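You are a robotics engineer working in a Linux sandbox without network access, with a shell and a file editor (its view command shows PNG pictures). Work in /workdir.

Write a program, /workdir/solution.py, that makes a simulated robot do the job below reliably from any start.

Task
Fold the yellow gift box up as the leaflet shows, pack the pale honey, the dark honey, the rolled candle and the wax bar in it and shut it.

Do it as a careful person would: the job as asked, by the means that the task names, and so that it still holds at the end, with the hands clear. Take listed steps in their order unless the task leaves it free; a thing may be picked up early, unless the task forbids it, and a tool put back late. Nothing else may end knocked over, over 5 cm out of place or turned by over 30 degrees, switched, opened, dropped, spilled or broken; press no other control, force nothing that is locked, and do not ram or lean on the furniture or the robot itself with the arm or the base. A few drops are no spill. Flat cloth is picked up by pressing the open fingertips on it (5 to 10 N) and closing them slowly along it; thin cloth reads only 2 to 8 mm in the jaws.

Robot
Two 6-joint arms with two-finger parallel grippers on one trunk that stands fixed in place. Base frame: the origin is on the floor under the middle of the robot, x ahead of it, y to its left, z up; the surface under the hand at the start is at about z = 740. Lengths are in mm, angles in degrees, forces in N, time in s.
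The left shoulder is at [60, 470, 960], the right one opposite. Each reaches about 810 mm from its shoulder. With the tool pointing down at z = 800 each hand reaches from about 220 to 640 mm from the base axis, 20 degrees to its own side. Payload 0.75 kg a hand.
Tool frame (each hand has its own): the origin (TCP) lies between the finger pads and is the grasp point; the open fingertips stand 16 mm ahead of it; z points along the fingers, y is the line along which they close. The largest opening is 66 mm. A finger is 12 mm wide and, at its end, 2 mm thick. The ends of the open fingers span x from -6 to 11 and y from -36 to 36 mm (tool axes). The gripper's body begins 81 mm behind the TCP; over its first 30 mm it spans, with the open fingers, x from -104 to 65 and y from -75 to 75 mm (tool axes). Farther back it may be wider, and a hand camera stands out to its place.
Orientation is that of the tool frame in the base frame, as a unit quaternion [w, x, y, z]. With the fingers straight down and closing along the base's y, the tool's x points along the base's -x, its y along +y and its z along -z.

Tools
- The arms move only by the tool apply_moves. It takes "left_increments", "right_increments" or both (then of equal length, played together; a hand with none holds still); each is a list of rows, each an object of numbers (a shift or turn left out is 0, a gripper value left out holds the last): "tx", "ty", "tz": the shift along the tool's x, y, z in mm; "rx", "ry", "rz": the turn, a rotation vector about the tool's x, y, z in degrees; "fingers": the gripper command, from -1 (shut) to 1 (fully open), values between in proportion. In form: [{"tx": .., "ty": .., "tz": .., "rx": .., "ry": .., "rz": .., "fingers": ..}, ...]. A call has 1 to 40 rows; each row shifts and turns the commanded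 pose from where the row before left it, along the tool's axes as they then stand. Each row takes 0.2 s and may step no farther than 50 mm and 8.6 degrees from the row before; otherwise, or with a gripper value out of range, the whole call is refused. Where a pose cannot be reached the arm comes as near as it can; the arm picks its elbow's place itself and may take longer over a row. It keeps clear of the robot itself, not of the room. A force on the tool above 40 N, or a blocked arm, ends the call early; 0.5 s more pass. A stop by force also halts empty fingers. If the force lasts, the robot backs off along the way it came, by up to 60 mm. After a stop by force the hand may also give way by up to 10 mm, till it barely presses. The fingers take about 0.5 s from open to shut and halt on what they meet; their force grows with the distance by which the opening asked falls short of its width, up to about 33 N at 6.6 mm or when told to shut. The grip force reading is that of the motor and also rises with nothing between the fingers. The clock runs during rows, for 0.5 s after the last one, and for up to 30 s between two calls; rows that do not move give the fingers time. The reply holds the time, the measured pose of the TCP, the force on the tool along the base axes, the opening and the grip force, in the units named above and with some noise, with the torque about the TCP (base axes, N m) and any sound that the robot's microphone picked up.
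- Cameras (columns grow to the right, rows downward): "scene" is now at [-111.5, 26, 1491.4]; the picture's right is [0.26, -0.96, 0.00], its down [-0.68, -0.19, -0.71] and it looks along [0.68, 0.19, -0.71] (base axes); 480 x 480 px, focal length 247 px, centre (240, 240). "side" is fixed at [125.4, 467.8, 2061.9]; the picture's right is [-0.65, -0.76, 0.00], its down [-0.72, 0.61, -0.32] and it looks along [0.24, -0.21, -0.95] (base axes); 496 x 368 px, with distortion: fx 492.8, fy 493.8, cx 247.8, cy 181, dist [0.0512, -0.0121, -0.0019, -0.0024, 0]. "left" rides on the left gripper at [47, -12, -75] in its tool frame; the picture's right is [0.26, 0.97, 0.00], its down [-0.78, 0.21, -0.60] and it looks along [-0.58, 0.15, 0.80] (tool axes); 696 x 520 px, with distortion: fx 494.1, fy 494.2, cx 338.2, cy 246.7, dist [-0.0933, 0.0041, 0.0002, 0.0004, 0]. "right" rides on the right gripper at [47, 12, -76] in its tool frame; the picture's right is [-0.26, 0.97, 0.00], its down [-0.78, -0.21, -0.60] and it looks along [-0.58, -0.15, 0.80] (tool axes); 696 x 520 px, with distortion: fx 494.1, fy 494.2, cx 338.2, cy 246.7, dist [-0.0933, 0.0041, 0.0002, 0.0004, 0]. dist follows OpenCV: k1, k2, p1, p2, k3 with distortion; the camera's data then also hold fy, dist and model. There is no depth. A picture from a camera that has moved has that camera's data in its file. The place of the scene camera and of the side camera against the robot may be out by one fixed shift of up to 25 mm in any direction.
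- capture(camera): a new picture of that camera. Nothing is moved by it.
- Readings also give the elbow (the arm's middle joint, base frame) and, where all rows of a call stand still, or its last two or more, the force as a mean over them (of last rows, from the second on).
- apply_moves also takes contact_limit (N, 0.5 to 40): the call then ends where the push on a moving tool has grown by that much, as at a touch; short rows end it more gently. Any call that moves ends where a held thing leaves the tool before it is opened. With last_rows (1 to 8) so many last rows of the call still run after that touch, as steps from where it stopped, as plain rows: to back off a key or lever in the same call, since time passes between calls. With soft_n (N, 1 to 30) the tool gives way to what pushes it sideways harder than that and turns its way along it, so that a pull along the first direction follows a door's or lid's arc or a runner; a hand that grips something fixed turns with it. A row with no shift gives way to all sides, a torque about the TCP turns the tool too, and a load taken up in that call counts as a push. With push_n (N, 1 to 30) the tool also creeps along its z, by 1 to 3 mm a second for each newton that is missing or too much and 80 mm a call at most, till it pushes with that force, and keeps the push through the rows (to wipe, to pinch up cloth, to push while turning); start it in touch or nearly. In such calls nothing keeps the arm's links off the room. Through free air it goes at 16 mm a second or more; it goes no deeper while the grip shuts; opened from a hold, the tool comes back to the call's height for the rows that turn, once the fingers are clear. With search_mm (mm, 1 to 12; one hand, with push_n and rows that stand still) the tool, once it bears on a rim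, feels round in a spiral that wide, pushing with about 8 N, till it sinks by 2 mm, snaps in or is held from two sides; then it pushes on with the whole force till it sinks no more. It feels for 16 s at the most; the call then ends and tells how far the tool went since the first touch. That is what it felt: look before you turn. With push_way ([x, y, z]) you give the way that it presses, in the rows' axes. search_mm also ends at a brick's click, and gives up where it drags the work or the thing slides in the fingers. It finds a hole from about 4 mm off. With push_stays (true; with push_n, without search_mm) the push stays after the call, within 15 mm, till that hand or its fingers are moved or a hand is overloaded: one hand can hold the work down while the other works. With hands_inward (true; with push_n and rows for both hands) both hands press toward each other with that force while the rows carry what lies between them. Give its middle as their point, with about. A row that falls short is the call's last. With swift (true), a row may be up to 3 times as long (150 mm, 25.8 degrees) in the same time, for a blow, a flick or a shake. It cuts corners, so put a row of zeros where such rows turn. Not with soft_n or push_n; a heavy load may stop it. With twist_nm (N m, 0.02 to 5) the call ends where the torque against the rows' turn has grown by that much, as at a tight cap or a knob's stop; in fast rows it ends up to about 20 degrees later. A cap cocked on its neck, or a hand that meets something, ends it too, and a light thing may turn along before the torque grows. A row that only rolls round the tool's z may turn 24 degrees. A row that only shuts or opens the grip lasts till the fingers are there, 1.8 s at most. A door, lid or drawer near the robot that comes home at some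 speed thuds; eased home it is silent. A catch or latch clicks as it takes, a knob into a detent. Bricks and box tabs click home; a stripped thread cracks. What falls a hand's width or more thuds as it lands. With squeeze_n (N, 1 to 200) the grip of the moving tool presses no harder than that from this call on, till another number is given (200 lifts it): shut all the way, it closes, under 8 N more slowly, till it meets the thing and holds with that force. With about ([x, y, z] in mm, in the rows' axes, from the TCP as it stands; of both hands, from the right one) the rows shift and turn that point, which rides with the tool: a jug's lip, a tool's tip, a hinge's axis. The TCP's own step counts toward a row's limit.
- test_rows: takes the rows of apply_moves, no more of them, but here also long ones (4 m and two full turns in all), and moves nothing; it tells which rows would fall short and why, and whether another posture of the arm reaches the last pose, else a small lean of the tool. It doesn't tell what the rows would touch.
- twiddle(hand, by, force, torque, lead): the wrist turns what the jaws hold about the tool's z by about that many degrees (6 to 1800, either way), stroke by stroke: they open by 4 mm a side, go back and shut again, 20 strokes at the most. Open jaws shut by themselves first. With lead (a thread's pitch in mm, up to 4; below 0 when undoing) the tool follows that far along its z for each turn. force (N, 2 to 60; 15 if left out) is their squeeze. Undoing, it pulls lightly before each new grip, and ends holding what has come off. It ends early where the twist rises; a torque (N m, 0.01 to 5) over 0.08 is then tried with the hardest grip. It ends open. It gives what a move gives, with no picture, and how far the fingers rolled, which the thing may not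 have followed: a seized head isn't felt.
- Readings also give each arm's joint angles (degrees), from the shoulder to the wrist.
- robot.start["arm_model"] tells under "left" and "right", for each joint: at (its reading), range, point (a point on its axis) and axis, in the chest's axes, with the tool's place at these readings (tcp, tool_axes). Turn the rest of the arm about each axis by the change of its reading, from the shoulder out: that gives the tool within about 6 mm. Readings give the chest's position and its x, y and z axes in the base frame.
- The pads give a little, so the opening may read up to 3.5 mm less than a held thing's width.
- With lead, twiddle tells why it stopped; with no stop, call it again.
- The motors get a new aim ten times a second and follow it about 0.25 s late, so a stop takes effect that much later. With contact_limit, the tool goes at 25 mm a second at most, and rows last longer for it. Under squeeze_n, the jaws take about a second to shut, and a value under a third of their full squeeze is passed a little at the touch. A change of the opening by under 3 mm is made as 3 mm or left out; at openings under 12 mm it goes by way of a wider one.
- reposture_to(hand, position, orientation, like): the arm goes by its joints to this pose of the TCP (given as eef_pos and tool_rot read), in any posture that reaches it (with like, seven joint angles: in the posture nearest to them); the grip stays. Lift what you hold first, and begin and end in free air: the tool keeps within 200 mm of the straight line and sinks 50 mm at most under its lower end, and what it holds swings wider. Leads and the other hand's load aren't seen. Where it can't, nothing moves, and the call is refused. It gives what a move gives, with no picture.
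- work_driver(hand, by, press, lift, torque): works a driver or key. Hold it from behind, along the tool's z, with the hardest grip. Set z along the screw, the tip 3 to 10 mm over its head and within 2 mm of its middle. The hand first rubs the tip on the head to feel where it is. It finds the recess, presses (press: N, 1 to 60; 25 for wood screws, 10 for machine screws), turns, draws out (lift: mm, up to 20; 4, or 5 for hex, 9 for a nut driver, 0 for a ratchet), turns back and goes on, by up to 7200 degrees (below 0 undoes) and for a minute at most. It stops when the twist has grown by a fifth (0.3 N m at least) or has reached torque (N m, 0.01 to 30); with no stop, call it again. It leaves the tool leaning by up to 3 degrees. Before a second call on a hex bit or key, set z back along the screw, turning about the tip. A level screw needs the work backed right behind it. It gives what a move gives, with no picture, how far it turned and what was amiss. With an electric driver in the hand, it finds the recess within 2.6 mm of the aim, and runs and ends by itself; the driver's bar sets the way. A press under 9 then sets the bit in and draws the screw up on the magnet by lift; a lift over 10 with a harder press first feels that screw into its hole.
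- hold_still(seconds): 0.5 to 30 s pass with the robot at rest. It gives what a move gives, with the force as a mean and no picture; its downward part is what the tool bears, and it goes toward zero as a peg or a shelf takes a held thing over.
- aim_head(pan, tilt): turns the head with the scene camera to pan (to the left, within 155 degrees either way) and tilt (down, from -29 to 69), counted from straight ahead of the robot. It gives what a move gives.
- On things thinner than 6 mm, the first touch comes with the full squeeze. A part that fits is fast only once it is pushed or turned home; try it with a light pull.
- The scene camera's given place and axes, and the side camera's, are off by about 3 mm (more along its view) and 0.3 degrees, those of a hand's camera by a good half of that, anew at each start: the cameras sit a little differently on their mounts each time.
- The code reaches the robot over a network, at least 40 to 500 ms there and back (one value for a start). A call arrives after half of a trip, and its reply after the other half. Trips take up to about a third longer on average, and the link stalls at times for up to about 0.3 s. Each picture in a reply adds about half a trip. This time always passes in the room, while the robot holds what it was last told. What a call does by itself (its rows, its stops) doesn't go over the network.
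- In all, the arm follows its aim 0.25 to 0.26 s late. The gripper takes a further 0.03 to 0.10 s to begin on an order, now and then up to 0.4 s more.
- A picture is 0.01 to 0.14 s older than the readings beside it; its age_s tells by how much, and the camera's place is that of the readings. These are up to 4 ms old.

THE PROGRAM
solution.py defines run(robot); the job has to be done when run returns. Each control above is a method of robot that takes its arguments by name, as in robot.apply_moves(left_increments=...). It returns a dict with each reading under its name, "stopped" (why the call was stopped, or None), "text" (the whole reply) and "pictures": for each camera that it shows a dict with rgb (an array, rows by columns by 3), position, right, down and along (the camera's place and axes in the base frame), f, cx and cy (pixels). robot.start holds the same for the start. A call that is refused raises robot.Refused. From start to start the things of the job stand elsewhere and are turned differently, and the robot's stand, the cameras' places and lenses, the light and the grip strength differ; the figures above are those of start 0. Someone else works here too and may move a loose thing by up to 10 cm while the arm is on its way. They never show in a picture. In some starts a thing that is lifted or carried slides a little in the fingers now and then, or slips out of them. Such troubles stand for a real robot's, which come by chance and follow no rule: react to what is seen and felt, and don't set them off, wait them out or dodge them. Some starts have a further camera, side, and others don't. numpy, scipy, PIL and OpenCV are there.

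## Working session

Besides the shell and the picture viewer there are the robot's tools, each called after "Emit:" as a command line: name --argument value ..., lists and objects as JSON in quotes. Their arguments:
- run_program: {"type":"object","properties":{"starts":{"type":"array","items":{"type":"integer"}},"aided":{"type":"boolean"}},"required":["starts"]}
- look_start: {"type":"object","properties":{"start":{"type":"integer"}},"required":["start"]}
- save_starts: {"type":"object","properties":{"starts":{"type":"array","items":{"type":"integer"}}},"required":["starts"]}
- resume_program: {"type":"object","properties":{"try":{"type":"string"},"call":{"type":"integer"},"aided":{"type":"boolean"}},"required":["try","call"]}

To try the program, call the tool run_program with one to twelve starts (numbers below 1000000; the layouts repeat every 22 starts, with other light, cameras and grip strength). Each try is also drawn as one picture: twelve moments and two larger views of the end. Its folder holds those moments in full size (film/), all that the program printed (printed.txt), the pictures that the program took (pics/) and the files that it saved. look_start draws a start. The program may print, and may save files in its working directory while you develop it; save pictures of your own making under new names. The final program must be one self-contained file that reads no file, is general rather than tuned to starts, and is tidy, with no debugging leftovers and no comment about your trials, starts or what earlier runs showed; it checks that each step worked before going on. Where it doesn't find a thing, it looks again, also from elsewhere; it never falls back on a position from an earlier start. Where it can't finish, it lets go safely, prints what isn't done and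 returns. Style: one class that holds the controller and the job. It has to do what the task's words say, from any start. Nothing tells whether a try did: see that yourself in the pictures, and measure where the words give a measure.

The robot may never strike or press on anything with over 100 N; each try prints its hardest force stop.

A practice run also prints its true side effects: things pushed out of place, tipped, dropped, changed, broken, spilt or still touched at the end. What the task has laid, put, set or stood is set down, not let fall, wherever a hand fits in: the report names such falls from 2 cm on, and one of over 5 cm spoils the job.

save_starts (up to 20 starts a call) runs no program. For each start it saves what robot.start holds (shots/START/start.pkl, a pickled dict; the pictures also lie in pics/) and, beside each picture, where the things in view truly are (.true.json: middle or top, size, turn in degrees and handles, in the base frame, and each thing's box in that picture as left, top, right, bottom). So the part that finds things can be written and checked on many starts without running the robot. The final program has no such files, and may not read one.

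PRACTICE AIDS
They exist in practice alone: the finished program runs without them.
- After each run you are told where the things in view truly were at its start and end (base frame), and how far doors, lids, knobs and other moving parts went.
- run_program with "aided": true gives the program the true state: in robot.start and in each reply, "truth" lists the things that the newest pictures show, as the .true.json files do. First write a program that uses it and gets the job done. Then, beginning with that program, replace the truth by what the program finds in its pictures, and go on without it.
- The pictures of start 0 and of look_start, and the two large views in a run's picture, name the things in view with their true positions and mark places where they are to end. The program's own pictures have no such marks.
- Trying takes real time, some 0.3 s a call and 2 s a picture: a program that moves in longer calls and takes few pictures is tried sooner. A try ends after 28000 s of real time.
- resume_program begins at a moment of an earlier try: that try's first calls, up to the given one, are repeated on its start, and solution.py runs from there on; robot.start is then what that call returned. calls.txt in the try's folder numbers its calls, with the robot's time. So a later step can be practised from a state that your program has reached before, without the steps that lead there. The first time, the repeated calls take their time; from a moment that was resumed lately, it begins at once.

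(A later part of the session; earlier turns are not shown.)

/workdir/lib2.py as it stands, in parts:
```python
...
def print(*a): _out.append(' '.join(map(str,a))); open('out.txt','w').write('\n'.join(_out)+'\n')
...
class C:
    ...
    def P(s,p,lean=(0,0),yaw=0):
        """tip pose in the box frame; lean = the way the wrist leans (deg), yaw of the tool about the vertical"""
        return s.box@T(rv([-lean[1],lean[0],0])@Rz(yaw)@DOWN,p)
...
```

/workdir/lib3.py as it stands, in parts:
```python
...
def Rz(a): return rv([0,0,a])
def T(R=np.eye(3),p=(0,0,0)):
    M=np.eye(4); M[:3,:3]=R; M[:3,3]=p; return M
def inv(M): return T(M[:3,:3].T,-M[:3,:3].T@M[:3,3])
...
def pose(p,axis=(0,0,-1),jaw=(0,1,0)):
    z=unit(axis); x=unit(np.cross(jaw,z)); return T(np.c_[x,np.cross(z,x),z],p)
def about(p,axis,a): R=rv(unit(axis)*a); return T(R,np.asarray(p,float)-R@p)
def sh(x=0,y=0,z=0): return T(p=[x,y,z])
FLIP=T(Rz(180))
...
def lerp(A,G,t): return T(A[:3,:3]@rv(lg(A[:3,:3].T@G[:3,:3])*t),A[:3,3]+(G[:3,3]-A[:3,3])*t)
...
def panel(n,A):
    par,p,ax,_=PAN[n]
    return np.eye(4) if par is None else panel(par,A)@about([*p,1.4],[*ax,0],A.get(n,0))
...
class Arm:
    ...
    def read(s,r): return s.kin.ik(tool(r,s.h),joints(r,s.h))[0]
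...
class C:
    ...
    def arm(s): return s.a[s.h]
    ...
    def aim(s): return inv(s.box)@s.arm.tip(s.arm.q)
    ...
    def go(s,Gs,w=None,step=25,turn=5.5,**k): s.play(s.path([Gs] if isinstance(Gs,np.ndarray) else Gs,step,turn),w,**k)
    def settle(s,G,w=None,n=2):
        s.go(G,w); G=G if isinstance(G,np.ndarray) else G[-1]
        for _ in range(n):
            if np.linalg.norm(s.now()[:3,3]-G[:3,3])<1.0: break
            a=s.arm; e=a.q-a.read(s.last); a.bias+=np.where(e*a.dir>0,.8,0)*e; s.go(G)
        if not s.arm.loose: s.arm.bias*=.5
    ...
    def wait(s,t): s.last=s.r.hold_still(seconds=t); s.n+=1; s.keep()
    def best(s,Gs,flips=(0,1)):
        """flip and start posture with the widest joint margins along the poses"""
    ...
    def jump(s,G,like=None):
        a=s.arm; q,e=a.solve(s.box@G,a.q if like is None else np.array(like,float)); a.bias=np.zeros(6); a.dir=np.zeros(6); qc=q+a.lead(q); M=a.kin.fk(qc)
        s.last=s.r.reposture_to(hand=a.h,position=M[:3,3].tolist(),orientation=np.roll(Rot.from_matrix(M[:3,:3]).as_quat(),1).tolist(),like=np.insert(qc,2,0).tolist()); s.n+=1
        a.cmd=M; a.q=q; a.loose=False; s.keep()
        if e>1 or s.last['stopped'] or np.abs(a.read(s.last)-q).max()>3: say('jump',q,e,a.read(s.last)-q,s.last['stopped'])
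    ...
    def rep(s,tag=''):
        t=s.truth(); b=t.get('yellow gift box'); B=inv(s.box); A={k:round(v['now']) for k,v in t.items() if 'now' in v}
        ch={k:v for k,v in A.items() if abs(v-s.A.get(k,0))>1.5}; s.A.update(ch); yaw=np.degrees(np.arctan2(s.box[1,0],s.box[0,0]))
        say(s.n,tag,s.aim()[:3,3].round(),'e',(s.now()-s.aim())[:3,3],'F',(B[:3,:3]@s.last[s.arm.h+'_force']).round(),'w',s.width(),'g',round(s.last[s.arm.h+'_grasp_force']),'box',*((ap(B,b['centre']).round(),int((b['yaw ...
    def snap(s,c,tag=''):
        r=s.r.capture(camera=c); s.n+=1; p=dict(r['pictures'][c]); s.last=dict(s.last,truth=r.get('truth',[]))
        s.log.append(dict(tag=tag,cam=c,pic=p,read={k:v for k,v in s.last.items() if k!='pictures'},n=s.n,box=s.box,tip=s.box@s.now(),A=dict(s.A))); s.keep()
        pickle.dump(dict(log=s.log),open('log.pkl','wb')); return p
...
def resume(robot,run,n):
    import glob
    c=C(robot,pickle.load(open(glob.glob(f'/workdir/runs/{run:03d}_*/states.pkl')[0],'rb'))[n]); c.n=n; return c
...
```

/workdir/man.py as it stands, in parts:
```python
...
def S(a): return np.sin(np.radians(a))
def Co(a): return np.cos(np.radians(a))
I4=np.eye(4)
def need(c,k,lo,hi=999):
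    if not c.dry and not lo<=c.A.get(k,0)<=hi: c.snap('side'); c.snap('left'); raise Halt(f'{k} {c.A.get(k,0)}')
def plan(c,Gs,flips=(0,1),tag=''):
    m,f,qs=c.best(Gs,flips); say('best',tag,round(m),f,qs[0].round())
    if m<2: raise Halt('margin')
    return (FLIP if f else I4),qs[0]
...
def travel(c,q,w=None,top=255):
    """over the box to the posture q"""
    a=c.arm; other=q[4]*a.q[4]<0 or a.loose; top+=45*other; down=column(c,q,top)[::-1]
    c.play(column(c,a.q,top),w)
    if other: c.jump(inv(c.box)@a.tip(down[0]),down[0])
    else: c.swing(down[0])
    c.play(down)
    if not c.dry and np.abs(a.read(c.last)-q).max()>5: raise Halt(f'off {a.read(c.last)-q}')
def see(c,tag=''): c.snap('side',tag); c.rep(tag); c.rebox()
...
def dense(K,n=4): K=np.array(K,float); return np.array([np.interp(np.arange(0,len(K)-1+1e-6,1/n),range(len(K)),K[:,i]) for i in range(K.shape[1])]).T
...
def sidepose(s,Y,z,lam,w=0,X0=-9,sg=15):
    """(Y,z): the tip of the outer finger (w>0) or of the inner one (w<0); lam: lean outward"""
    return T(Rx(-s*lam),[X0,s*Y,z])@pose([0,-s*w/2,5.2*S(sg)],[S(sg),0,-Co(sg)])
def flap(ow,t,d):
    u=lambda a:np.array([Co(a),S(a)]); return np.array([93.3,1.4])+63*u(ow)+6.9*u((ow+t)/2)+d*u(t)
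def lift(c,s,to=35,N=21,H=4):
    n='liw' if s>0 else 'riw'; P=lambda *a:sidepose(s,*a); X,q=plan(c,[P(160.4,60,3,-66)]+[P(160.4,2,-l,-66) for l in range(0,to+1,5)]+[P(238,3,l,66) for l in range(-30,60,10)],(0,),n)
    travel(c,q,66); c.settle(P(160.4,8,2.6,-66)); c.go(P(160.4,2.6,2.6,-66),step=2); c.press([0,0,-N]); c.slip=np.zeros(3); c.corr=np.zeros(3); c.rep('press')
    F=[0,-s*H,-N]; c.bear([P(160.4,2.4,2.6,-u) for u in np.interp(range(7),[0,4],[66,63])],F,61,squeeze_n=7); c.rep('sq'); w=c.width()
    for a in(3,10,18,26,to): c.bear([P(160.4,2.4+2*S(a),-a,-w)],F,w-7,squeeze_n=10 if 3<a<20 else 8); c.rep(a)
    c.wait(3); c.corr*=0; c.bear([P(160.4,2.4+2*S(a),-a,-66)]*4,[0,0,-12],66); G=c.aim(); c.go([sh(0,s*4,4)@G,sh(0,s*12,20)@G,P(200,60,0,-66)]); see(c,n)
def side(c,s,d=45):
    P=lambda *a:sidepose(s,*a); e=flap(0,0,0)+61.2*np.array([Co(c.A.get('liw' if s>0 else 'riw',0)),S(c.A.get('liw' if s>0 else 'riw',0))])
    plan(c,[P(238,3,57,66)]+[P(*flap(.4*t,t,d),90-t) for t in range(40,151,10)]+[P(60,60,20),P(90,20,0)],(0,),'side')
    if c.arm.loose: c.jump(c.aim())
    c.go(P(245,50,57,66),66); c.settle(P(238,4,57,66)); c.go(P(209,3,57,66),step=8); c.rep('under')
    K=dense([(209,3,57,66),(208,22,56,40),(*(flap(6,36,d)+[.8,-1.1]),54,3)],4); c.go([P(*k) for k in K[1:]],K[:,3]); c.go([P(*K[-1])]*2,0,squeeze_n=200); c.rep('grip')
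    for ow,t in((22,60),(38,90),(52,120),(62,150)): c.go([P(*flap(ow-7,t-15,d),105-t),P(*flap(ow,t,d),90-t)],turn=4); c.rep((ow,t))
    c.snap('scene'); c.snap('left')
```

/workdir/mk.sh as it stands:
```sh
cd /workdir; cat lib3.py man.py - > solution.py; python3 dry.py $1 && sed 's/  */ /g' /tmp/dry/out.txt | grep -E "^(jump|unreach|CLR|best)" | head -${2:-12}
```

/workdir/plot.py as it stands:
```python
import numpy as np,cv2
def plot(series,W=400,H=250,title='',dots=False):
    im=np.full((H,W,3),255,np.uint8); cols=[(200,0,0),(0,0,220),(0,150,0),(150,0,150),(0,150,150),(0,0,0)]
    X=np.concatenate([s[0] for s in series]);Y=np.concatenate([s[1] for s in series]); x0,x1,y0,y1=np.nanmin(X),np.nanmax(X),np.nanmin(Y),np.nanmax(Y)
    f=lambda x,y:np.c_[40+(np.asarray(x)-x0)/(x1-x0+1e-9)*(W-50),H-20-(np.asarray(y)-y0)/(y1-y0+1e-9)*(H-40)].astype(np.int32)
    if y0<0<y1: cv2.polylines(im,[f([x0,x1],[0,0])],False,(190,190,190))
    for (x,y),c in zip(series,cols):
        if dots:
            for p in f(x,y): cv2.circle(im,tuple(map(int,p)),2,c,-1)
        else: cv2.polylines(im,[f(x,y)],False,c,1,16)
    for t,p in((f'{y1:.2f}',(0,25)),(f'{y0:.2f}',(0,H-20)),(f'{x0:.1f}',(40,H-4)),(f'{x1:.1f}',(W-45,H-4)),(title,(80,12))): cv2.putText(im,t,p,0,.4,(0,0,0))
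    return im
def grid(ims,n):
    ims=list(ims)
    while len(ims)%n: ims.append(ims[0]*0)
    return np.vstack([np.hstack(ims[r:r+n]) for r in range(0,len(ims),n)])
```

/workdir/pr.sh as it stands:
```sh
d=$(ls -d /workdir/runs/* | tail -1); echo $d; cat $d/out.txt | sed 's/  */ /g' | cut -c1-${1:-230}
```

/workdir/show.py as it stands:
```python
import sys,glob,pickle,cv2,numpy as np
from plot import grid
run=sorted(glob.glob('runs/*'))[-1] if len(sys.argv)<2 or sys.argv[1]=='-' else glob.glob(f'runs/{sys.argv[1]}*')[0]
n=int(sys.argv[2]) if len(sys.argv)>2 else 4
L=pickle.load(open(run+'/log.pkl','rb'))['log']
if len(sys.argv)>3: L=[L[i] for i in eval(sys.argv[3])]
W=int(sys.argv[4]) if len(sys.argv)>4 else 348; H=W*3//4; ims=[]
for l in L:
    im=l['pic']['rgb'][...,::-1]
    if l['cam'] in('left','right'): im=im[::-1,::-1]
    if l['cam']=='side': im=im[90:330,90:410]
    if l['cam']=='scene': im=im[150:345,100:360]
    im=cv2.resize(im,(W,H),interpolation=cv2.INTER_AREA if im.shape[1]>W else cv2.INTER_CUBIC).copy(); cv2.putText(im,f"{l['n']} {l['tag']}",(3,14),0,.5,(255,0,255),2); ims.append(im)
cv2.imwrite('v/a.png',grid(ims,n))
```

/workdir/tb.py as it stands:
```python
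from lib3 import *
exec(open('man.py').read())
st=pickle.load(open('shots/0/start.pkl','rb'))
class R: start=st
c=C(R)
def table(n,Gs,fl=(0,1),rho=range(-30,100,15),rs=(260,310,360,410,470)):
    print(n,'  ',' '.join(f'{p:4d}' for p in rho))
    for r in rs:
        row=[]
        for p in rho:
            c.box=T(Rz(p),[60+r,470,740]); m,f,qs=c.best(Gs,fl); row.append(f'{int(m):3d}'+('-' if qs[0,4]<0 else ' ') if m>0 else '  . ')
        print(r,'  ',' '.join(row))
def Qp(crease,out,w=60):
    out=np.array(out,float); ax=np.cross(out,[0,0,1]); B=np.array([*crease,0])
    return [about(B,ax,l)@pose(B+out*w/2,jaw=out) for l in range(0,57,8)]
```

```bash
cd /workdir && ./pr.sh 300; python3 show.py - 4 "range(-4,0)" 400
```

```text
/workdir/runs/054_start0
best 5 0 [ 23. -8. 146. -9. 23. -70.]
188 carried [-63. -35. 21.] e [-0.7 -1.4 -0.4] F [7. 0. 0.] w 1.8 g 33 box [-2. -0. 2.] 0 0 bw=68
189 over [-56. -35. 20.] e [ 0.7 -0.6 -0.1] F [-7. 1. 6.] w 1.8 g 33 box [1. 0. 2.] 0 0 fw=92
194 carry [-67. -35. 101.] e [0.3 0.1 0.3] F [ 0. -1. -6.] w 29.9 g 0 box [1. 0. 1.] 0 0 fw=76
best liw 10 0 [-23. 18. 119. 20. 33. -49.]
202 press [ -9. 193. 2.] e [-0.5 0.1 -0.5] F [ 2. 2. 22.] w 65.5 g 0 box [-1. -0. 2.] 0 0 
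203 sq [ -9. 194. 2.] e [ 0. 0. -0.] F [-1. 7. 26.] w 64.3 g 5 box [0. 1. 2.] 0 0 
204 3 [-10. 193. 5.] e [-0. 0. -0.] F [ 3. 9. 13.] w 62.8 g 8 box [0. 1. 2.] 0 0 liw=5
205 10 [-10. 192. 9.] e [-0. -0. -0.] F [ 6. 8. 13.] w 62.6 g 9 box [1. 0. 2.] 0 0 liw=10 lwt=2
206 18 [-10. 189. 14.] e [0. 0. 0.] F [ 5. 8. 10.] w 62.5 g 9 box [ 3. -1. 2.] 1 0 liw=14 lwt=6
207 26 [-11. 185. 18.] e [-0. 0. 0.] F [ 3. 6. 18.] w 58.3 g 2 box [-1. -4. 2.] 0 0 liw=18 lwt=10 fw=79
208 35 [ -7. 179. 26.] e [0. 0. 0.] F [ 8. 4. 32.] w 56.3 g 0 box [-4. -7. 2.] 0 0 liw=4 lwt=-1 lfe=85 fw=83
210 STOP stopped in row 2 (left hand): the force on the tool passed its limit at 48 N (the readings are from after the 
212 liw [ -9. 233. 61.] e [2.1 0.1 2.3] F [-5. -6. 1.] w 66.1 g 0 box [-5. -8. 1.] 0 0 lfe=82 fw=76
HALT liw 4
```

View /workdir/v/a.png

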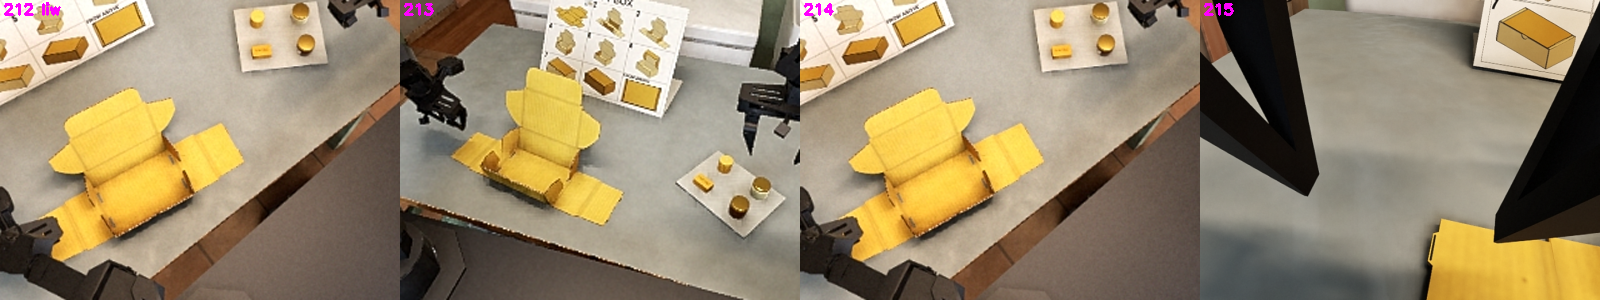

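```bash
cd /workdir && python3 - <<'E'
s=open('/workdir/man.py').read()
a=s.index('def lift('); b=s.index('def side(')
s=s[:a]+'''def rock(c,goal,roll=48,Y=-30):
    a=c.A.get('fw',80); H=lambda th:panel('fw',dict(fw=th))@pose([-56.5-20,Y,1.4],[1,0,0],[0,0,1]); D=inv(c.box)@goal
    R=lambda s,r:about([0,93.3*s,0],[-s,0,0],r)@H(92)
    path=[lerp(I4,D,t)@H(a+(92-a)*t) for t in np.linspace(0,1,5)]; X,q=plan(c,[H(a)@sh(z=-80)]+path+[D@R(s,r) for s in(1,-1) for r in(15,30,roll,30,15)])
    travel(c,q,30); c.settle(H(a)@X); c.go([H(a)@X]*3,0,squeeze_n=200); c.go([sh(z=1)@P@X for P in path],step=12,turn=3); c.box=goal; c.rep('carried')
    for s in(1,-1):
        rs=np.linspace(0,roll,9); c.go([R(s,r)@X for r in rs],turn=4); c.wait(2); c.snap('scene'); c.rep('roll'); c.go([R(s,r)@X for r in rs[::-1]],turn=6); c.rep('back')
    c.go([H(88)@X]*3,30); c.go(H(88)@X@sh(z=-80)); see(c,'rock')
def side(c,s,d=40):
    k='l' if s>0 else 'r'; P=lambda *a:sidepose(s,*a); ow=c.A.get(k+'ow',0) if not c.dry else 18; t0=ow+c.A.get(k+'wt',0)+c.A.get(k+'iw',0); e=flap(ow,t0,61.2); u=np.array([Co(36),S(36)]); g=e-u*(61.2-d)
    X,q=plan(c,[P(*(e+u*40),54)]+[P(*flap(.4*t,t,d),90-t) for t in range(40,151,10)]+[P(60,60,l) for l in range(-60,25,10)]+[P(90,20,0)],(0,),'side')
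    travel(c,q,32); c.settle(P(*g,54)); c.rep('under'); c.go([P(*g,54)]*3,0,squeeze_n=200); c.rep('grip')
    for ow,t in((30,60),(42,90),(52,120),(62,150)): c.go([P(*flap(ow-5,t-12,d),102-t),P(*flap(ow,t,d),90-t)],turn=4); c.snap('scene'); c.rep((ow,t))
'''
open('/workdir/man.py','w').write(s)
E
cat > job.txt <<'E'
def job(robot):
    c=resume(robot,53,180)
    if c.dry: c.jump(c.aim())
    rock(c,T(Rz(-12),[412,395,740])); need(c,'low',6); side(c,1)
E
./mk.sh < job.txt | head -20
```

```text
dry ok 33
best 6 0 [ 21. -8. 146. -8. 23. -72.]
best side 17 0 [-43. 51. 75. 41. 92. -58.]
```

Emit:
resume_program --try "053_start0" --call 181 --aided true

```text
start 0: the program ran to its end; ended at 469 s after 33 calls; force stops 0; side effects: gift left inner is still touched; picture: runs/055_start0/film.png
truly, at the start (base frame, mm): yellow gift box middle [401.0, 294.0, 741.0], turned -104.0 degrees; pale honey middle [479.0, -148.0, 767.0], turned 146.0 degrees; yellow gift box inside top [405.0, 293.0, 743.0], turned -104.0 degrees; dark honey middle [413.0, -103.0, 767.0], turned 146.0 degrees; rolled candle middle [536.0, -65.0, 765.0], turned 146.0 degrees; wax bar middle [469.0, -20.0, 758.0], turned -124.0 degrees; yellow gift box right outer wall middle [370.0, 173.0, 741.0], turned to -0.0 degrees (shut 90.0, open 0.0); yellow gift box right front ear middle [288.0, 204.0, 741.0], turned to -0.0 degrees (shut 90.0, open 0.0); honey gift fittings board middle [474.0, -84.0, 744.0], turned 146.0 degrees; yellow gift box right wall top middle [361.0, 139.0, 741.0], turned to 0.0 degrees (shut 90.0, open 0.0); yellow gift box front wall middle [316.0, 316.0, 741.0], turned to 0.0 degrees (shut 90.0, open 0.0); yellow gift box right back ear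 middle [456.0, 161.0, 741.0], turned to 0.0 degrees (shut 90.0, open 0.0); yellow gift box right inner wall middle [353.0, 106.0, 741.0], turned to 0.0 degrees (shut 90.0, open 0.0); yellow gift box back wall middle [486.0, 272.0, 741.0], turned to -0.0 degrees (shut 90.0, open 0.0); yellow gift box left front ear middle [345.0, 427.0, 741.0], turned to -0.0 degrees (shut 90.0, open 0.0); yellow gift box left outer wall middle [432.0, 415.0, 741.0], turned to -0.0 degrees (shut 90.0, open 0.0)
truly, at the end (base frame, mm): yellow gift box middle [410.0, 382.0, 746.0], turned -102.0 degrees; pale honey middle [479.0, -148.0, 767.0], turned 146.0 degrees; yellow gift box inside top [414.0, 381.0, 747.0], turned -102.0 degrees; dark honey middle [413.0, -103.0, 767.0], turned 146.0 degrees; rolled candle middle [536.0, -65.0, 765.0], turned 146.0 degrees; wax bar middle [469.0, -20.0, 758.0], turned -124.0 degrees; yellow gift box left inner wall middle [434.0, 491.0, 818.0], turned to 83.8 degrees (shut 90.0, open 0.0); yellow gift box left front ear middle [391.0, 480.0, 785.0], turned to 81.6 degrees (shut 90.0, open 0.0); yellow gift box left wall top middle [440.0, 516.0, 799.0], turned to 18.4 degrees (shut 90.0, open 0.0); yellow gift box left outer wall middle [435.0, 494.0, 773.0], turned to 44.8 degrees (shut 90.0, open 0.0); yellow gift box left back ear middle [474.0, 465.0, 787.0], turned to 74.6 degrees (shut 90.0, open 0.0); yellow gift box left lid wing middle [529.0, 459.0, 860.0], turned to 0.4 degrees (shut 90.0, open 0.0); yellow gift box front wall middle [347.0, 395.0, 776.0], turned to 76.2 degrees (shut 90.0, open 0.0); yellow gift box back wall middle [476.0, 366.0, 775.0], turned to 68.6 degrees (shut 90.0, open 0.0); yellow gift box lid middle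 [506.0, 356.0, 855.0], turned to -0.1 degrees (shut 90.0, open 0.0); yellow gift box right front ear middle [351.0, 299.0, 777.0], turned to 84.1 degrees (shut 90.0, open 0.0)
truly, parts that move: yellow gift box right outer wall turns from 90 (shut) to 0 (open) degrees: -0 at the start, -0 to 45.6 on the way, 22.1 at the end; yellow gift box right front ear turns from 90 (shut) to 0 (open) degrees: -0 at the start, -0 to 85.3 on the way, 84.1 at the end; yellow gift box right wall top turns from 90 (shut) to 0 (open) degrees: 0 at the start, 0 to 1.9 on the way, 1.2 at the end; yellow gift box front wall turns from 90 (shut) to 0 (open) degrees: 0 at the start, 0 to 91.4 on the way, 76.2 at the end; yellow gift box right back ear turns from 90 (shut) to 0 (open) degrees: 0 at the start, 0 to 78.4 on the way, 78 at the end; yellow gift box right inner wall turns from 90 (shut) to 0 (open) degrees: 0 at the start, 0 to 0.6 on the way, 0.6 at the end; yellow gift box back wall turns from 90 (shut) to 0 (open) degrees: -0 at the start, -0 to 68.6 on the way, 68.6 at the end; yellow gift box left front ear turns from 90 (shut) to 0 (open) degrees: -0 at the start, -0 to 87.5 on the way, 81.6 at the end
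```

```bash
cd /workdir && ./pr.sh 300; python3 show.py - 4 "range(len(L))" 360
```

```text
/workdir/runs/055_start0
best 6 0 [ 21. -8. 146. -8. 23. -72.]
187 carried [-56. -30. 22.] e [ 1.3 2.6 -0.5] F [-5. 1. 2.] w 1.8 g 34 box [1. 4. 3.] 1 1 fw=91 bw=68
190 roll [-56. 27. 106.] e [-2.6 2.4 -2.5] F [-4. -4. 3.] w 2.0 g 33 box [-1. 35. 69.] -1 46 lfe=88 low=46
191 back [-56. -30. 21.] e [1.6 2.9 0.8] F [-6. 2. 7.] w 2.0 g 33 box [2. 6. 4.] 1 2 row=2 lfe=81 low=16
194 roll [-56. -67. 61.] e [4.7 0.9 2.3] F [-6. 5. 3.] w 1.8 g 33 box [ 5. -29. 74.] 2 48 fw=89 row=46 rwt=2
195 back [-56. -30. 21.] e [ 1.2 2.1 -0.6] F [ 2. -0. 5.] w 2.0 g 33 box [2. 4. 2.] 0 0 fw=91 row=22
198 rock [-60. -30. 101.] e [1.6 4.1 0.1] F [ 1. 0. -6.] w 29.9 g 0 box [2. 4. 1.] 0 0 fw=76
best side 17 0 [-43. 52. 73. 41. 93. -58.]
204 under [ -9. 203. 26.] e [ 0.4 -0.3 0.4] F [-0. -2. -5.] w 32.9 g 0 box [0. 1. 1.] 0 0 
205 grip [ -9. 203. 26.] e [ 0.8 -0.6 1.1] F [-2. -4. 0.] w 2.0 g 33 box [-1. 3. 1.] 0 0 liw=19 lwt=14 low=0
207 (30, 60) [ -9. 173. 74.] e [ 0.1 -0.1 -0. ] F [ 5. 6. -3.] w 1.8 g 33 box [-1. -3. 2.] 0 0 low=29
209 (42, 90) [ -9. 143. 91.] e [ 0.9 -0.7 0.6] F [ 8. 4. -2.] w 1.8 g 33 box [-1. -4. 2.] 0 0 liw=33 lwt=17 low=40
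211 (52, 120) [ -9. 112. 94.] e [-0.5 -1. -1.5] F [1. 1. 4.] w 1.8 g 33 box [-2. -8. 2.] 0 1 liw=56 low=44
213 (62, 150) [-9. 85. 84.] e [ 0.9 -0.7 -0.3] F [-4. 2. 3.] w 1.8 g 34 box [ -1. -16. 6.] 0 3 liw=84
```

View /workdir/v/a.png

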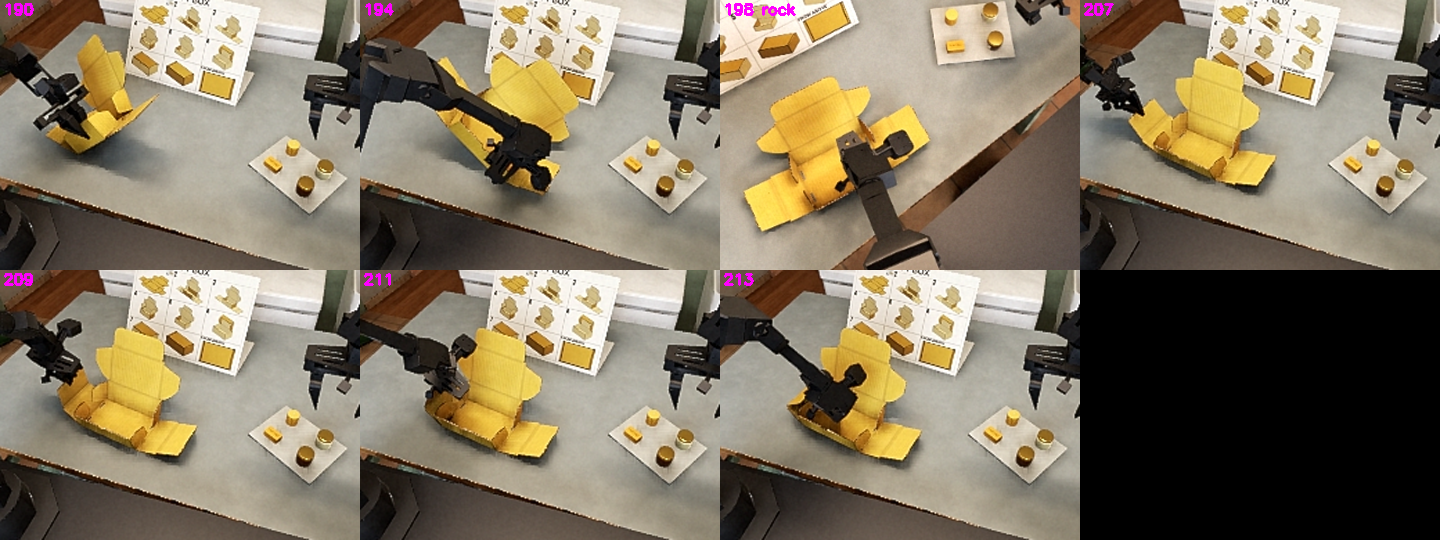

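```bash
cd /workdir && python3 - <<'E'
s=open('/workdir/man.py').read()
a=s.index('def flap(')
s=s[:a]+'''def flap(ow,wt,t,d):
    u=lambda a:np.array([Co(a),S(a)]); return np.array([93.3,1.4])+63*u(ow)+6.9*u(ow+wt)+d*u(t)
def rock(c,goal,roll=92):
    a=c.A.get('fw',80); H=lambda th,s:panel('fw',dict(fw=th))@pose([-56.5-20,-20*s,1.4],[Co(25),s*S(25),0],[0,0,1]); D=inv(c.box)@goal
    R=lambda s,r:about([-58.2,0,0],[0,-1,0],np.interp(r,[40,90],[0,22]))@about([0,93.3*s,1.4],[-s,0,0],r)@H(90,s); rs=np.linspace(0,roll,13)
    path=[lerp(I4,D,t)@H(a+(90-a)*t,1) for t in np.linspace(0,1,5)]; X,q=plan(c,[H(a,1)@sh(z=-80)]+path+[D@R(s,r) for s in(1,-1) for r in np.r_[rs,rs[::-1]]],(int(H(a,1)[1,0]<0),))
    travel(c,q,30); c.settle(H(a,1)@X); c.go([H(a,1)@X]*3,0,squeeze_n=200); c.go([sh(z=1)@P@X for P in path],step=12,turn=3); c.box=goal; c.rep('carried')
    for s in(1,-1):
        if s<0: c.go([H(80,1)@X]*2); c.go([H(80,1)@X]*2,24); c.go(H(80,-1)@X); c.go([H(80,-1)@X]*3,0)
        c.go([R(s,r)@X for r in rs],turn=4); c.wait(2); c.snap('scene'); c.rep('roll'); c.go([R(s,r)@X for r in rs[::-1]],turn=6); c.rep('back')
    c.go([H(88,-1)@X]*3,30); c.go(H(88,-1)@X@sh(z=-80)); see(c,'rock')
def side(c,s,d=40):
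    k='l' if s>0 else 'r'; P=lambda *a:sidepose(s,*a); ow=c.A.get(k+'ow',0) if not c.dry else 48; t0=ow+c.A.get(k+'wt',0)+c.A.get(k+'iw',0)
    path=[P(*flap(o,w,t,d),90-t) for o,w,t in dense([(ow,0,t0),(70,8,86),(84,17,118),(86,18,150)],4)]
    X,q=plan(c,[P(*flap(ow,0,t0,100),90-t0)]+path+[P(60,60,l) for l in range(-60,25,10)]+[P(90,20,0)],(0,),'side')
    travel(c,q,32); c.settle(path[0]); c.go([path[0]]*3,0,squeeze_n=200); c.rep('grip')
    for i in range(1,13,4): c.go(path[i:i+4],turn=4); c.rep(i)
    c.snap('scene')
def tuckin(c,s):
    P=lambda *a:sidepose(s,*a)
    def do(K,**k):
        for a,b in zip(K,K[1:]): ks=dense([a,b],6); c.go([P(*u) for u in ks[1:]],np.abs(ks[:,3]),turn=4,**k); c.rep(b)
    do([(62,92,-60,3),(62,92,-58,30),(59,85,-20,34),(56,75,18,34),(56,73,18,0),(56,72,-8,0),(55,71,-8,-62),(58,45,0,-56)]); c.snap('scene')
    do([(58,45,0,-56),(68,35,0,-34),(84,28,0,-11),(90,28,0,0)],squeeze_n=15); c.snap('scene'); c.snap('left')
'''
open('/workdir/man.py','w').write(s)
E
cat > job.txt <<'E'
def job(robot):
    c=resume(robot,53,180)
    if c.dry: c.jump(c.aim())
    rock(c,T(Rz(-12),[412,395,740])); need(c,'low',6); side(c,1); tuckin(c,1)
E
./mk.sh < job.txt | head -20
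```

```text
dry ok 0
best -6 0 [ 46. 6. 137. -44. 46. -17.]
```

```bash
cd /workdir && cat > t17.py <<'E'
from tb import *
H=lambda th,s:panel('fw',dict(fw=th))@pose([-56.5-20,-20*s,1.4],[Co(25),s*S(25),0],[0,0,1])
R=lambda s,r,p0:about([-58.2,0,0],[0,-1,0],np.interp(r,[0,10,40,90],[0,p0,p0,22]))@about([0,93.3*s,1.4],[-s,0,0],r)@H(90,s); rs=np.linspace(0,92,24)
for s in(1,-1):
  for f in(0,1):
    table(f's{s} f{f} camY{(H(90,s)@(FLIP if f else I4))[1,0]:.0f}',[H(72,s)@sh(z=-80)]+[R(s,r,0) for r in rs],(f,),rho=range(-60,75,15),rs=(300,360,420,480))
E
python3 t17.py
```

```text
s1 f0 camY1     -60  -45  -30  -15    0   15   30   45   60
300      .    .    .    .    .    .    .    .    . 
360      .    .    .    .    .    .    .    .    . 
420      .    .    .    4    1    .    .    .    . 
480      .    .    .   11    8    2    .    .    . 
s1 f1 camY-1     -60  -45  -30  -15    0   15   30   45   60
300      .    1   10   15    5    .    .    .    . 
360      .    .    6   19   13    6    0    .    . 
420      .    .    .   16   20   13    6    .    . 
480      .    .    .   10   23   19   12    5    . 
s-1 f0 camY1     -60  -45  -30  -15    0   15   30   45   60
300      .    .    .    .    5   15   10    1    . 
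360      .    .    0    6   13   19    6    .    . 
420      .    .    6   13   20   16    .    .    . 
480      .    5   12   19   23   10    .    .    . 
s-1 f1 camY-1     -60  -45  -30  -15    0   15   30   45   60
300      .    .    .    .    .    .    .    .    . 
360      .    .    .    .    .    .    .    .    . 
420      .    .    .    .    1    4    .    .    . 
480      .    .    .    2    8   11    .    .    . 
```

```bash
cd /workdir && python3 - <<'E'
s=open('/workdir/man.py').read()
a=s.index('def rock('); b=s.index('def side(c')
s=s[:a]+'''def rock(c,s,goal,roll=92):
    a=c.A.get('fw',80); H=lambda th:panel('fw',dict(fw=th))@pose([-56.5-20,-20*s,1.4],[Co(25),s*S(25),0],[0,0,-s]); D=inv(c.box)@goal
    R=lambda r:about([-58.2,0,0],[0,-1,0],np.interp(r,[40,90],[0,22]))@about([0,93.3*s,1.4],[-s,0,0],r)@H(90); rs=np.linspace(0,roll,13)
    path=[lerp(I4,D,t)@H(a+(90-a)*t) for t in np.linspace(0,1,5)]; X,q=plan(c,[H(a)@sh(z=-80)]+path+[D@R(r) for r in rs],(0,))
    travel(c,q,30); c.settle(H(a)); c.go([H(a)]*3,0,squeeze_n=200); c.go([sh(z=1)@P for P in path],step=12,turn=3); c.box=goal; c.rep('carried')
    c.go([R(r) for r in rs],turn=4); c.wait(2); c.snap('scene'); c.rep('roll'); c.go([R(r) for r in rs[::-1]],turn=6); c.rep('back')
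    c.go([H(88)]*3,30); c.go(H(88)@sh(z=-80)); see(c,'rock')
'''+s[b:]
open('/workdir/man.py','w').write(s)
E
cat > job.txt <<'E'
def job(robot):
    c=resume(robot,53,180)
    if c.dry: c.jump(c.aim())
    for s in(-1,1): rock(c,s,T(Rz(-12),[415,395,740]))
    need(c,'low',6); side(c,1); tuckin(c,1)
E
./mk.sh < job.txt | head -20
```

```text
dry ok 0
best -1 0 [ -21. 4. 139. 45. 44. -159.]
```

```bash
cd /workdir && cat >> t17.py <<'E'
for box in(T(Rz(0),[420,470,740]),T(Rz(-12),[415,395,740])):
    c.box=box; print(c.best([H(72,-1)@sh(z=-80)]+[R(-1,r,0) for r in rs[::3]],(0,)))
d,b,A=pickle.loads(pickle.load(open('runs/053_start0/states.pkl','rb'))[180]); print(b)
E
python3 t17.py | tail -23
```

```text
480      .    .    .    2    8   11    .    .    . 
(np.float64(13.144307315911249), 0, array([[ -33.4,    3.1,  139.9,   44.4,   46.5, -161.4],
       [ -19.5,   22. ,  127. ,   34.2,   45.2, -136.9],
       [ -10.8,   14. ,  129.5,   19.8,   40.7, -116.4],
       [  -0.3,    9. ,  129.8,    1.5,   41.3,  -91.5],
       [  10.9,    7.7,  127.9,  -14.7,   47.5,  -68.8],
       [  22.9,    7.7,  127.7,  -28.1,   54.2,  -47.8],
       [  34.9,   11. ,  126.9,  -37.4,   63.3,  -28.8],
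       [  44.7,   18.3,  123. ,  -41.3,   74.4,  -14.5],
       [  51.5,   28.3,  116.3,  -41.9,   86.1,   -4. ]]))
(np.float64(13.457336612950526), 0, array([[ -21.2,    3.5,  139.3,   44.4,   46.5, -161.1],
       [  -7.4,   22.3,  126.4,   34. ,   45.4, -136.6],
       [   1.2,   14.4,  128.8,   19.7,   41. , -116.2],
       [  11.6,    9.4,  129.1,    1.5,   41.5,  -91.5],
       [  22.7,    8.1,  127.3,  -14.7,   47.6,  -69. ],
       [  34.6,    8.1,  127.2,  -28.1,   54.3,  -48.1],
       [  46.5,   11.3,  126.4,  -37.5,   63.3,  -29.1],
       [  56.3,   18.5,  122.6,  -41.6,   74.4,  -14.8],
       [  63.1,   28.4,  116. ,  -42.2,   86.1,   -4.3]]))
[[  1.    0.2   0.  423.3]
 [ -0.2   1.    0.  394.9]
 [  0.    0.    1.  740. ]
 [  0.    0.    0.    1. ]]
```

```bash
cd /workdir && sed -i "s/    if m<2: raise Halt('margin')/    if m<2: say(qs.round()); raise Halt('margin')/" man.py && ./mk.sh < job.txt; cat /tmp/dry/out.txt; python3 -c "
from tb import *
print(c.arm.kin.rng)"
```

```text
dry ok 0
best -1 0 [ -21. 4. 139. 45. 44. -159.]
best  -1 0 [ -21.    4.  139.   45.   44. -159.]
[[ -21.    4.  139.   45.   44. -159.]
 [ -12.   18.  139.   64.   32. -174.]
 [ -11.   19.  137.   55.   34. -162.]
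 [ -10.   19.  134.   46.   36. -152.]
 [  -8.   20.  130.   40.   40. -143.]
 [  -7.   22.  127.   34.   44. -136.]
 [  -7.   22.  127.   34.   44. -136.]
 [  -2.   16.  129.   26.   40. -123.]
 [   4.   12.  130.   15.   39. -108.]
 [  11.    9.  130.    3.   39.  -92.]
 [  18.    8.  129.   -8.   42.  -77.]
 [  25.    8.  128.  -17.   48.  -64.]
 [  33.    7.  128.  -26.   51.  -50.]
 [  41.    8.  128.  -33.   57.  -37.]
 [  48.   11.  127.  -38.   63.  -25.]
 [  55.   16.  125.  -41.   70.  -16.]
 [  60.   22.  121.  -42.   77.   -8.]
 [  64.   28.  116.  -42.   85.   -2.]
 [  66.   36.  110.  -41.   93.    2.]]
HALT margin
[[-175.  175.]
 [-104.   70.]
 [   2.  178.]
 [-175.  175.]
 [-105.  126.]
 [-175.  175.]]
```

```bash
cd /workdir && python3 - <<'E'
s=open('/workdir/man.py').read()
a=s.index('def rock('); t=s[a:].replace("a=c.A.get('fw',80);","a=88; O=sh(-9*(88-c.A['fw'])/17);",1).replace("travel(c,q,30); c.settle(H(a)); c.go([H(a)]*3,0,squeeze_n=200)","travel(c,q,40); c.settle(O@H(a)); c.go([lerp(O,I4,t)@H(a) for t in(.3,.6,1,1,1)],[40,10,0],squeeze_n=200)").replace("[H(a)@sh(z=-80)]+path+[D@R(r)","[O@H(a)@sh(z=-80)]+path+[D@R(r)")
open('/workdir/man.py','w').write(s[:a]+t)
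E
./mk.sh < job.txt | head -20
```

```text
dry ok 54
best 32 0 [ -14. 10. 125. 28. 56. -132.]
best 31 0 [ 42. 4. 134. -27. 55. 140.]
best side 17 0 [-37. 31. 92. 38. 82. -56.]
```

Emit:
resume_program --try "053_start0" --call 181 --aided true

```text
start 0: the program ran to its end; ended at 537 s after 53 calls; force stops 0; side effects: gift left side is still touched; gift left inner is still touched; picture: runs/056_start0/film.png
truly, at the start (base frame, mm): yellow gift box middle [401.0, 294.0, 741.0], turned -104.0 degrees; pale honey middle [479.0, -148.0, 767.0], turned 146.0 degrees; yellow gift box inside top [405.0, 293.0, 743.0], turned -104.0 degrees; dark honey middle [413.0, -103.0, 767.0], turned 146.0 degrees; rolled candle middle [536.0, -65.0, 765.0], turned 146.0 degrees; wax bar middle [469.0, -20.0, 758.0], turned -124.0 degrees; yellow gift box right outer wall middle [370.0, 173.0, 741.0], turned to -0.0 degrees (shut 90.0, open 0.0); yellow gift box right front ear middle [288.0, 204.0, 741.0], turned to -0.0 degrees (shut 90.0, open 0.0); honey gift fittings board middle [474.0, -84.0, 744.0], turned 146.0 degrees; yellow gift box right wall top middle [361.0, 139.0, 741.0], turned to 0.0 degrees (shut 90.0, open 0.0); yellow gift box front wall middle [316.0, 316.0, 741.0], turned to 0.0 degrees (shut 90.0, open 0.0); yellow gift box right back ear middle [456.0, 161.0, 741.0], turned to 0.0 degrees (shut 90.0, open 0.0); yellow gift box right inner wall middle [353.0, 106.0, 741.0], turned to 0.0 degrees (shut 90.0, open 0.0); yellow gift box back wall middle [486.0, 272.0, 741.0], turned to -0.0 degrees (shut 90.0, open 0.0); yellow gift box left front ear middle [345.0, 427.0, 741.0], turned to -0.0 degrees (shut 90.0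, open 0.0); yellow gift box left outer wall middle [432.0, 415.0, 741.0], turned to -0.0 degrees (shut 90.0, open 0.0)
truly, at the end (base frame, mm): yellow gift box middle [420.0, 404.0, 741.0], turned -103.0 degrees; pale honey middle [479.0, -148.0, 767.0], turned 146.0 degrees; yellow gift box inside top [424.0, 403.0, 743.0], turned -103.0 degrees; dark honey middle [413.0, -103.0, 767.0], turned 146.0 degrees; rolled candle middle [536.0, -65.0, 765.0], turned 146.0 degrees; wax bar middle [469.0, -20.0, 758.0], turned -124.0 degrees; yellow gift box left inner wall middle [437.0, 474.0, 784.0], turned to 109.8 degrees (shut 90.0, open 0.0); yellow gift box left wall top middle [442.0, 493.0, 807.0], turned to 37.0 degrees (shut 90.0, open 0.0); yellow gift box left outer wall middle [442.0, 495.0, 773.0], turned to 89.3 degrees (shut 90.0, open 0.0); yellow gift box left front ear middle [403.0, 501.0, 777.0], turned to 89.3 degrees (shut 90.0, open 0.0); yellow gift box left back ear middle [481.0, 482.0, 777.0], turned to 89.3 degrees (shut 90.0, open 0.0); yellow gift box front wall middle [358.0, 419.0, 772.0], turned to 75.6 degrees (shut 90.0, open 0.0); yellow gift box back wall middle [484.0, 388.0, 772.0], turned to 74.3 degrees (shut 90.0, open 0.0); yellow gift box left lid wing middle [531.0, 485.0, 855.0], turned to 0.4 degrees (shut 90.0, open 0.0); yellow gift box lid middle [507.0, 383.0, 855.0], turned to -0.4 degrees (shut 90.0, open 0.0); yellow gift box right front ear middle [360.0, 323.0, 777.0], turned to 84.1 degrees (shut 90.0, open 0.0)
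truly, parts that move: yellow gift box right outer wall turns from 90 (shut) to 0 (open) degrees: -0 at the start, -0 to 84.3 on the way, 41.6 at the end; yellow gift box right front ear turns from 90 (shut) to 0 (open) degrees: -0 at the start, -0 to 87.7 on the way, 84.1 at the end; yellow gift box right wall top turns from 90 (shut) to 0 (open) degrees: 0 at the start, 0 to 1.2 on the way, 1 at the end; yellow gift box front wall turns from 90 (shut) to 0 (open) degrees: 0 at the start, 0 to 90 on the way, 75.6 at the end; yellow gift box right back ear turns from 90 (shut) to 0 (open) degrees: 0 at the start, 0 to 78.4 on the way, 77.9 at the end; yellow gift box right inner wall turns from 90 (shut) to 0 (open) degrees: 0 at the start, 0 to 0.5 on the way, 0.5 at the end; yellow gift box back wall turns from 90 (shut) to 0 (open) degrees: -0 at the start, -0 to 74.3 on the way, 74.3 at the end; yellow gift box left front ear turns from 90 (shut) to 0 (open) degrees: -0 at the start, -0 to 92.1 on the way, 89.3 at the end
```

```bash
cd /workdir && ./pr.sh 300; python3 show.py - 4 "range(len(L))" 360
```

```text
/workdir/runs/056_start0
best 32 0 [ -14. 10. 125. 28. 56. -132.]
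186 carried [-57. 20. 22.] e [ 2. -0. -0.4] F [-1. -0. -0.] w 1.8 g 33 box [3. 1. 2.] 0 0 fw=89 bw=68
189 roll [ -99. -117. 106.] e [-0.5 -0.4 -0.7] F [-3. 5. 3.] w 1.8 g 33 box [-42. -82. 110.] -87 85 fw=75 rfe=88 row=84
190 back [-57. 20. 21.] e [ 1.1 -1.3 1.1] F [-6. -2. 6.] w 1.8 g 33 box [ 1. -2. 3.] -1 1 fw=90 rfe=86 bw=71 row=42
193 rock [-60. 54. 94.] e [-0.2 0.8 -1.1] F [-1. -1. -6.] w 29.9 g 0 box [ 3. -1. 1.] 0 0 fw=76
best 31 0 [ 38. 10. 125. -28. 56. 136.]
202 carried [-57. -20. 22.] e [ 1.2 0.3 -0.7] F [-5. 1. 3.] w 1.8 g 33 box [ 2. -1. 2.] 0 0 fw=89
205 roll [-99. 117. 106.] e [-1. 0.6 -0.2] F [-3. -6. 4.] w 1.8 g 33 box [-42. 82. 110.] 86 86 fw=74 low=84 lbe=87
206 back [-56. -20. 21.] e [1. 1.3 0.8] F [-5. 3. 6.] w 1.8 g 33 box [2. 1. 3.] 0 1 fw=90 low=42 lbe=75
209 rock [-60. -54. 94.] e [-0.2 -1.1 -0.3] F [ 0. 0. -7.] w 29.9 g 0 box [2. 1. 1.] 0 0 fw=76
best side 18 0 [-40. 38. 85. 40. 87. -56.]
216 grip [ -9. 176. 76.] e [-0.7 -0.6 -0.2] F [-1. -2. 1.] w 1.8 g 33 box [2. 0. 2.] 0 0 
217 1 [ -9. 119. 109.] e [-1.2 -0.5 0. ] F [ 6. 4. -2.] w 1.8 g 34 box [ 1. -1. 2.] 0 1 liw=8 lwt=8 low=70 lbe=82
218 5 [ -9. 79. 107.] e [-0.5 0.3 -0.2] F [ 1. -0. 4.] w 1.8 g 33 box [-0. -0. 2.] -1 0 liw=15 lwt=20 lfe=87 low=83 lbe=87
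219 9 [-9. 60. 92.] e [-0.6 -0.6 -0.3] F [-4. 2. 4.] w 1.8 g 33 box [-0. 6. 2.] -1 0 lwt=44 low=89 lfe=89 lbe=90
221 (62, 92, -58, 30) [-9. 53. 80.] e [-0.5 -0.5 -0.4] F [-3. 3. 4.] w 29.9 g 1 box [-0. 1. 1.] 0 0 lwt=42 rfe=84
222 (59, 85, -20, 34) [-9. 43. 80.] e [-0. -0. 1.7] F [ 5. -1. -1.] w 33.1 g 0 box [ 0. -2. 1.] 0 0 lwt=48 lfe=91 lbe=92
223 (56, 75, 18, 34) [-9. 40. 82.] e [1.9 0.6 1.3] F [-5. -2. 5.] w 32.8 g 0 box [ 1. -4. 1.] 0 0 liw=18 lwt=59 lbe=94
224 (56, 73, 18, 0) [-9. 56. 74.] e [ 0.9 -1.5 1. ] F [-5. -5. 5.] w 0.0 g 24 box [ 0. -13. 1.] 0 0 liw=16 lwt=69 low=84 lfe=88 lbe=87
225 (56, 72, -8, 0) [-9. 56. 73.] e [ 0.4 -0.6 2.3] F [4. 1. 3.] w 0.0 g 24 box [ -0. -14. 1.] 0 0 
226 (55, 71, -8, -62) [-9. 86. 77.] e [-0.4 -1.3 0.5] F [-5. -4. 5.] w 62.5 g 0 box [ -1. -17. 1.] 0 0 liw=22
227 (58, 45, 0, -56) [-9. 86. 46.] e [ 3.1 -2.4 3.6] F [-4. -6. 10.] w 57.1 g 1 box [ 1. -12. 1.] 0 0 lwt=46 liw=90 low=88 lbe=89 bw=73
229 (68, 35, 0, -34) [-9. 85. 36.] e [1. 0. 3.4] F [ 1. 2. 12.] w 34.7 g 3 box [-2. 6. 1.] -1 0 liw=97 lwt=42
230 (84, 28, 0, -11) [-9. 89. 29.] e [ 4. -1.2 8. ] F [-11. -5. 21.] w 29.7 g 14 box [1. 7. 1.] -1 0 liw=108 lwt=37
231 (90, 28, 0, 0) [-9. 90. 29.] e [ 4.3 -1.3 7.6] F [-8. -5. 19.] w 29.2 g 12 box [1. 8. 1.] -1 0 
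```

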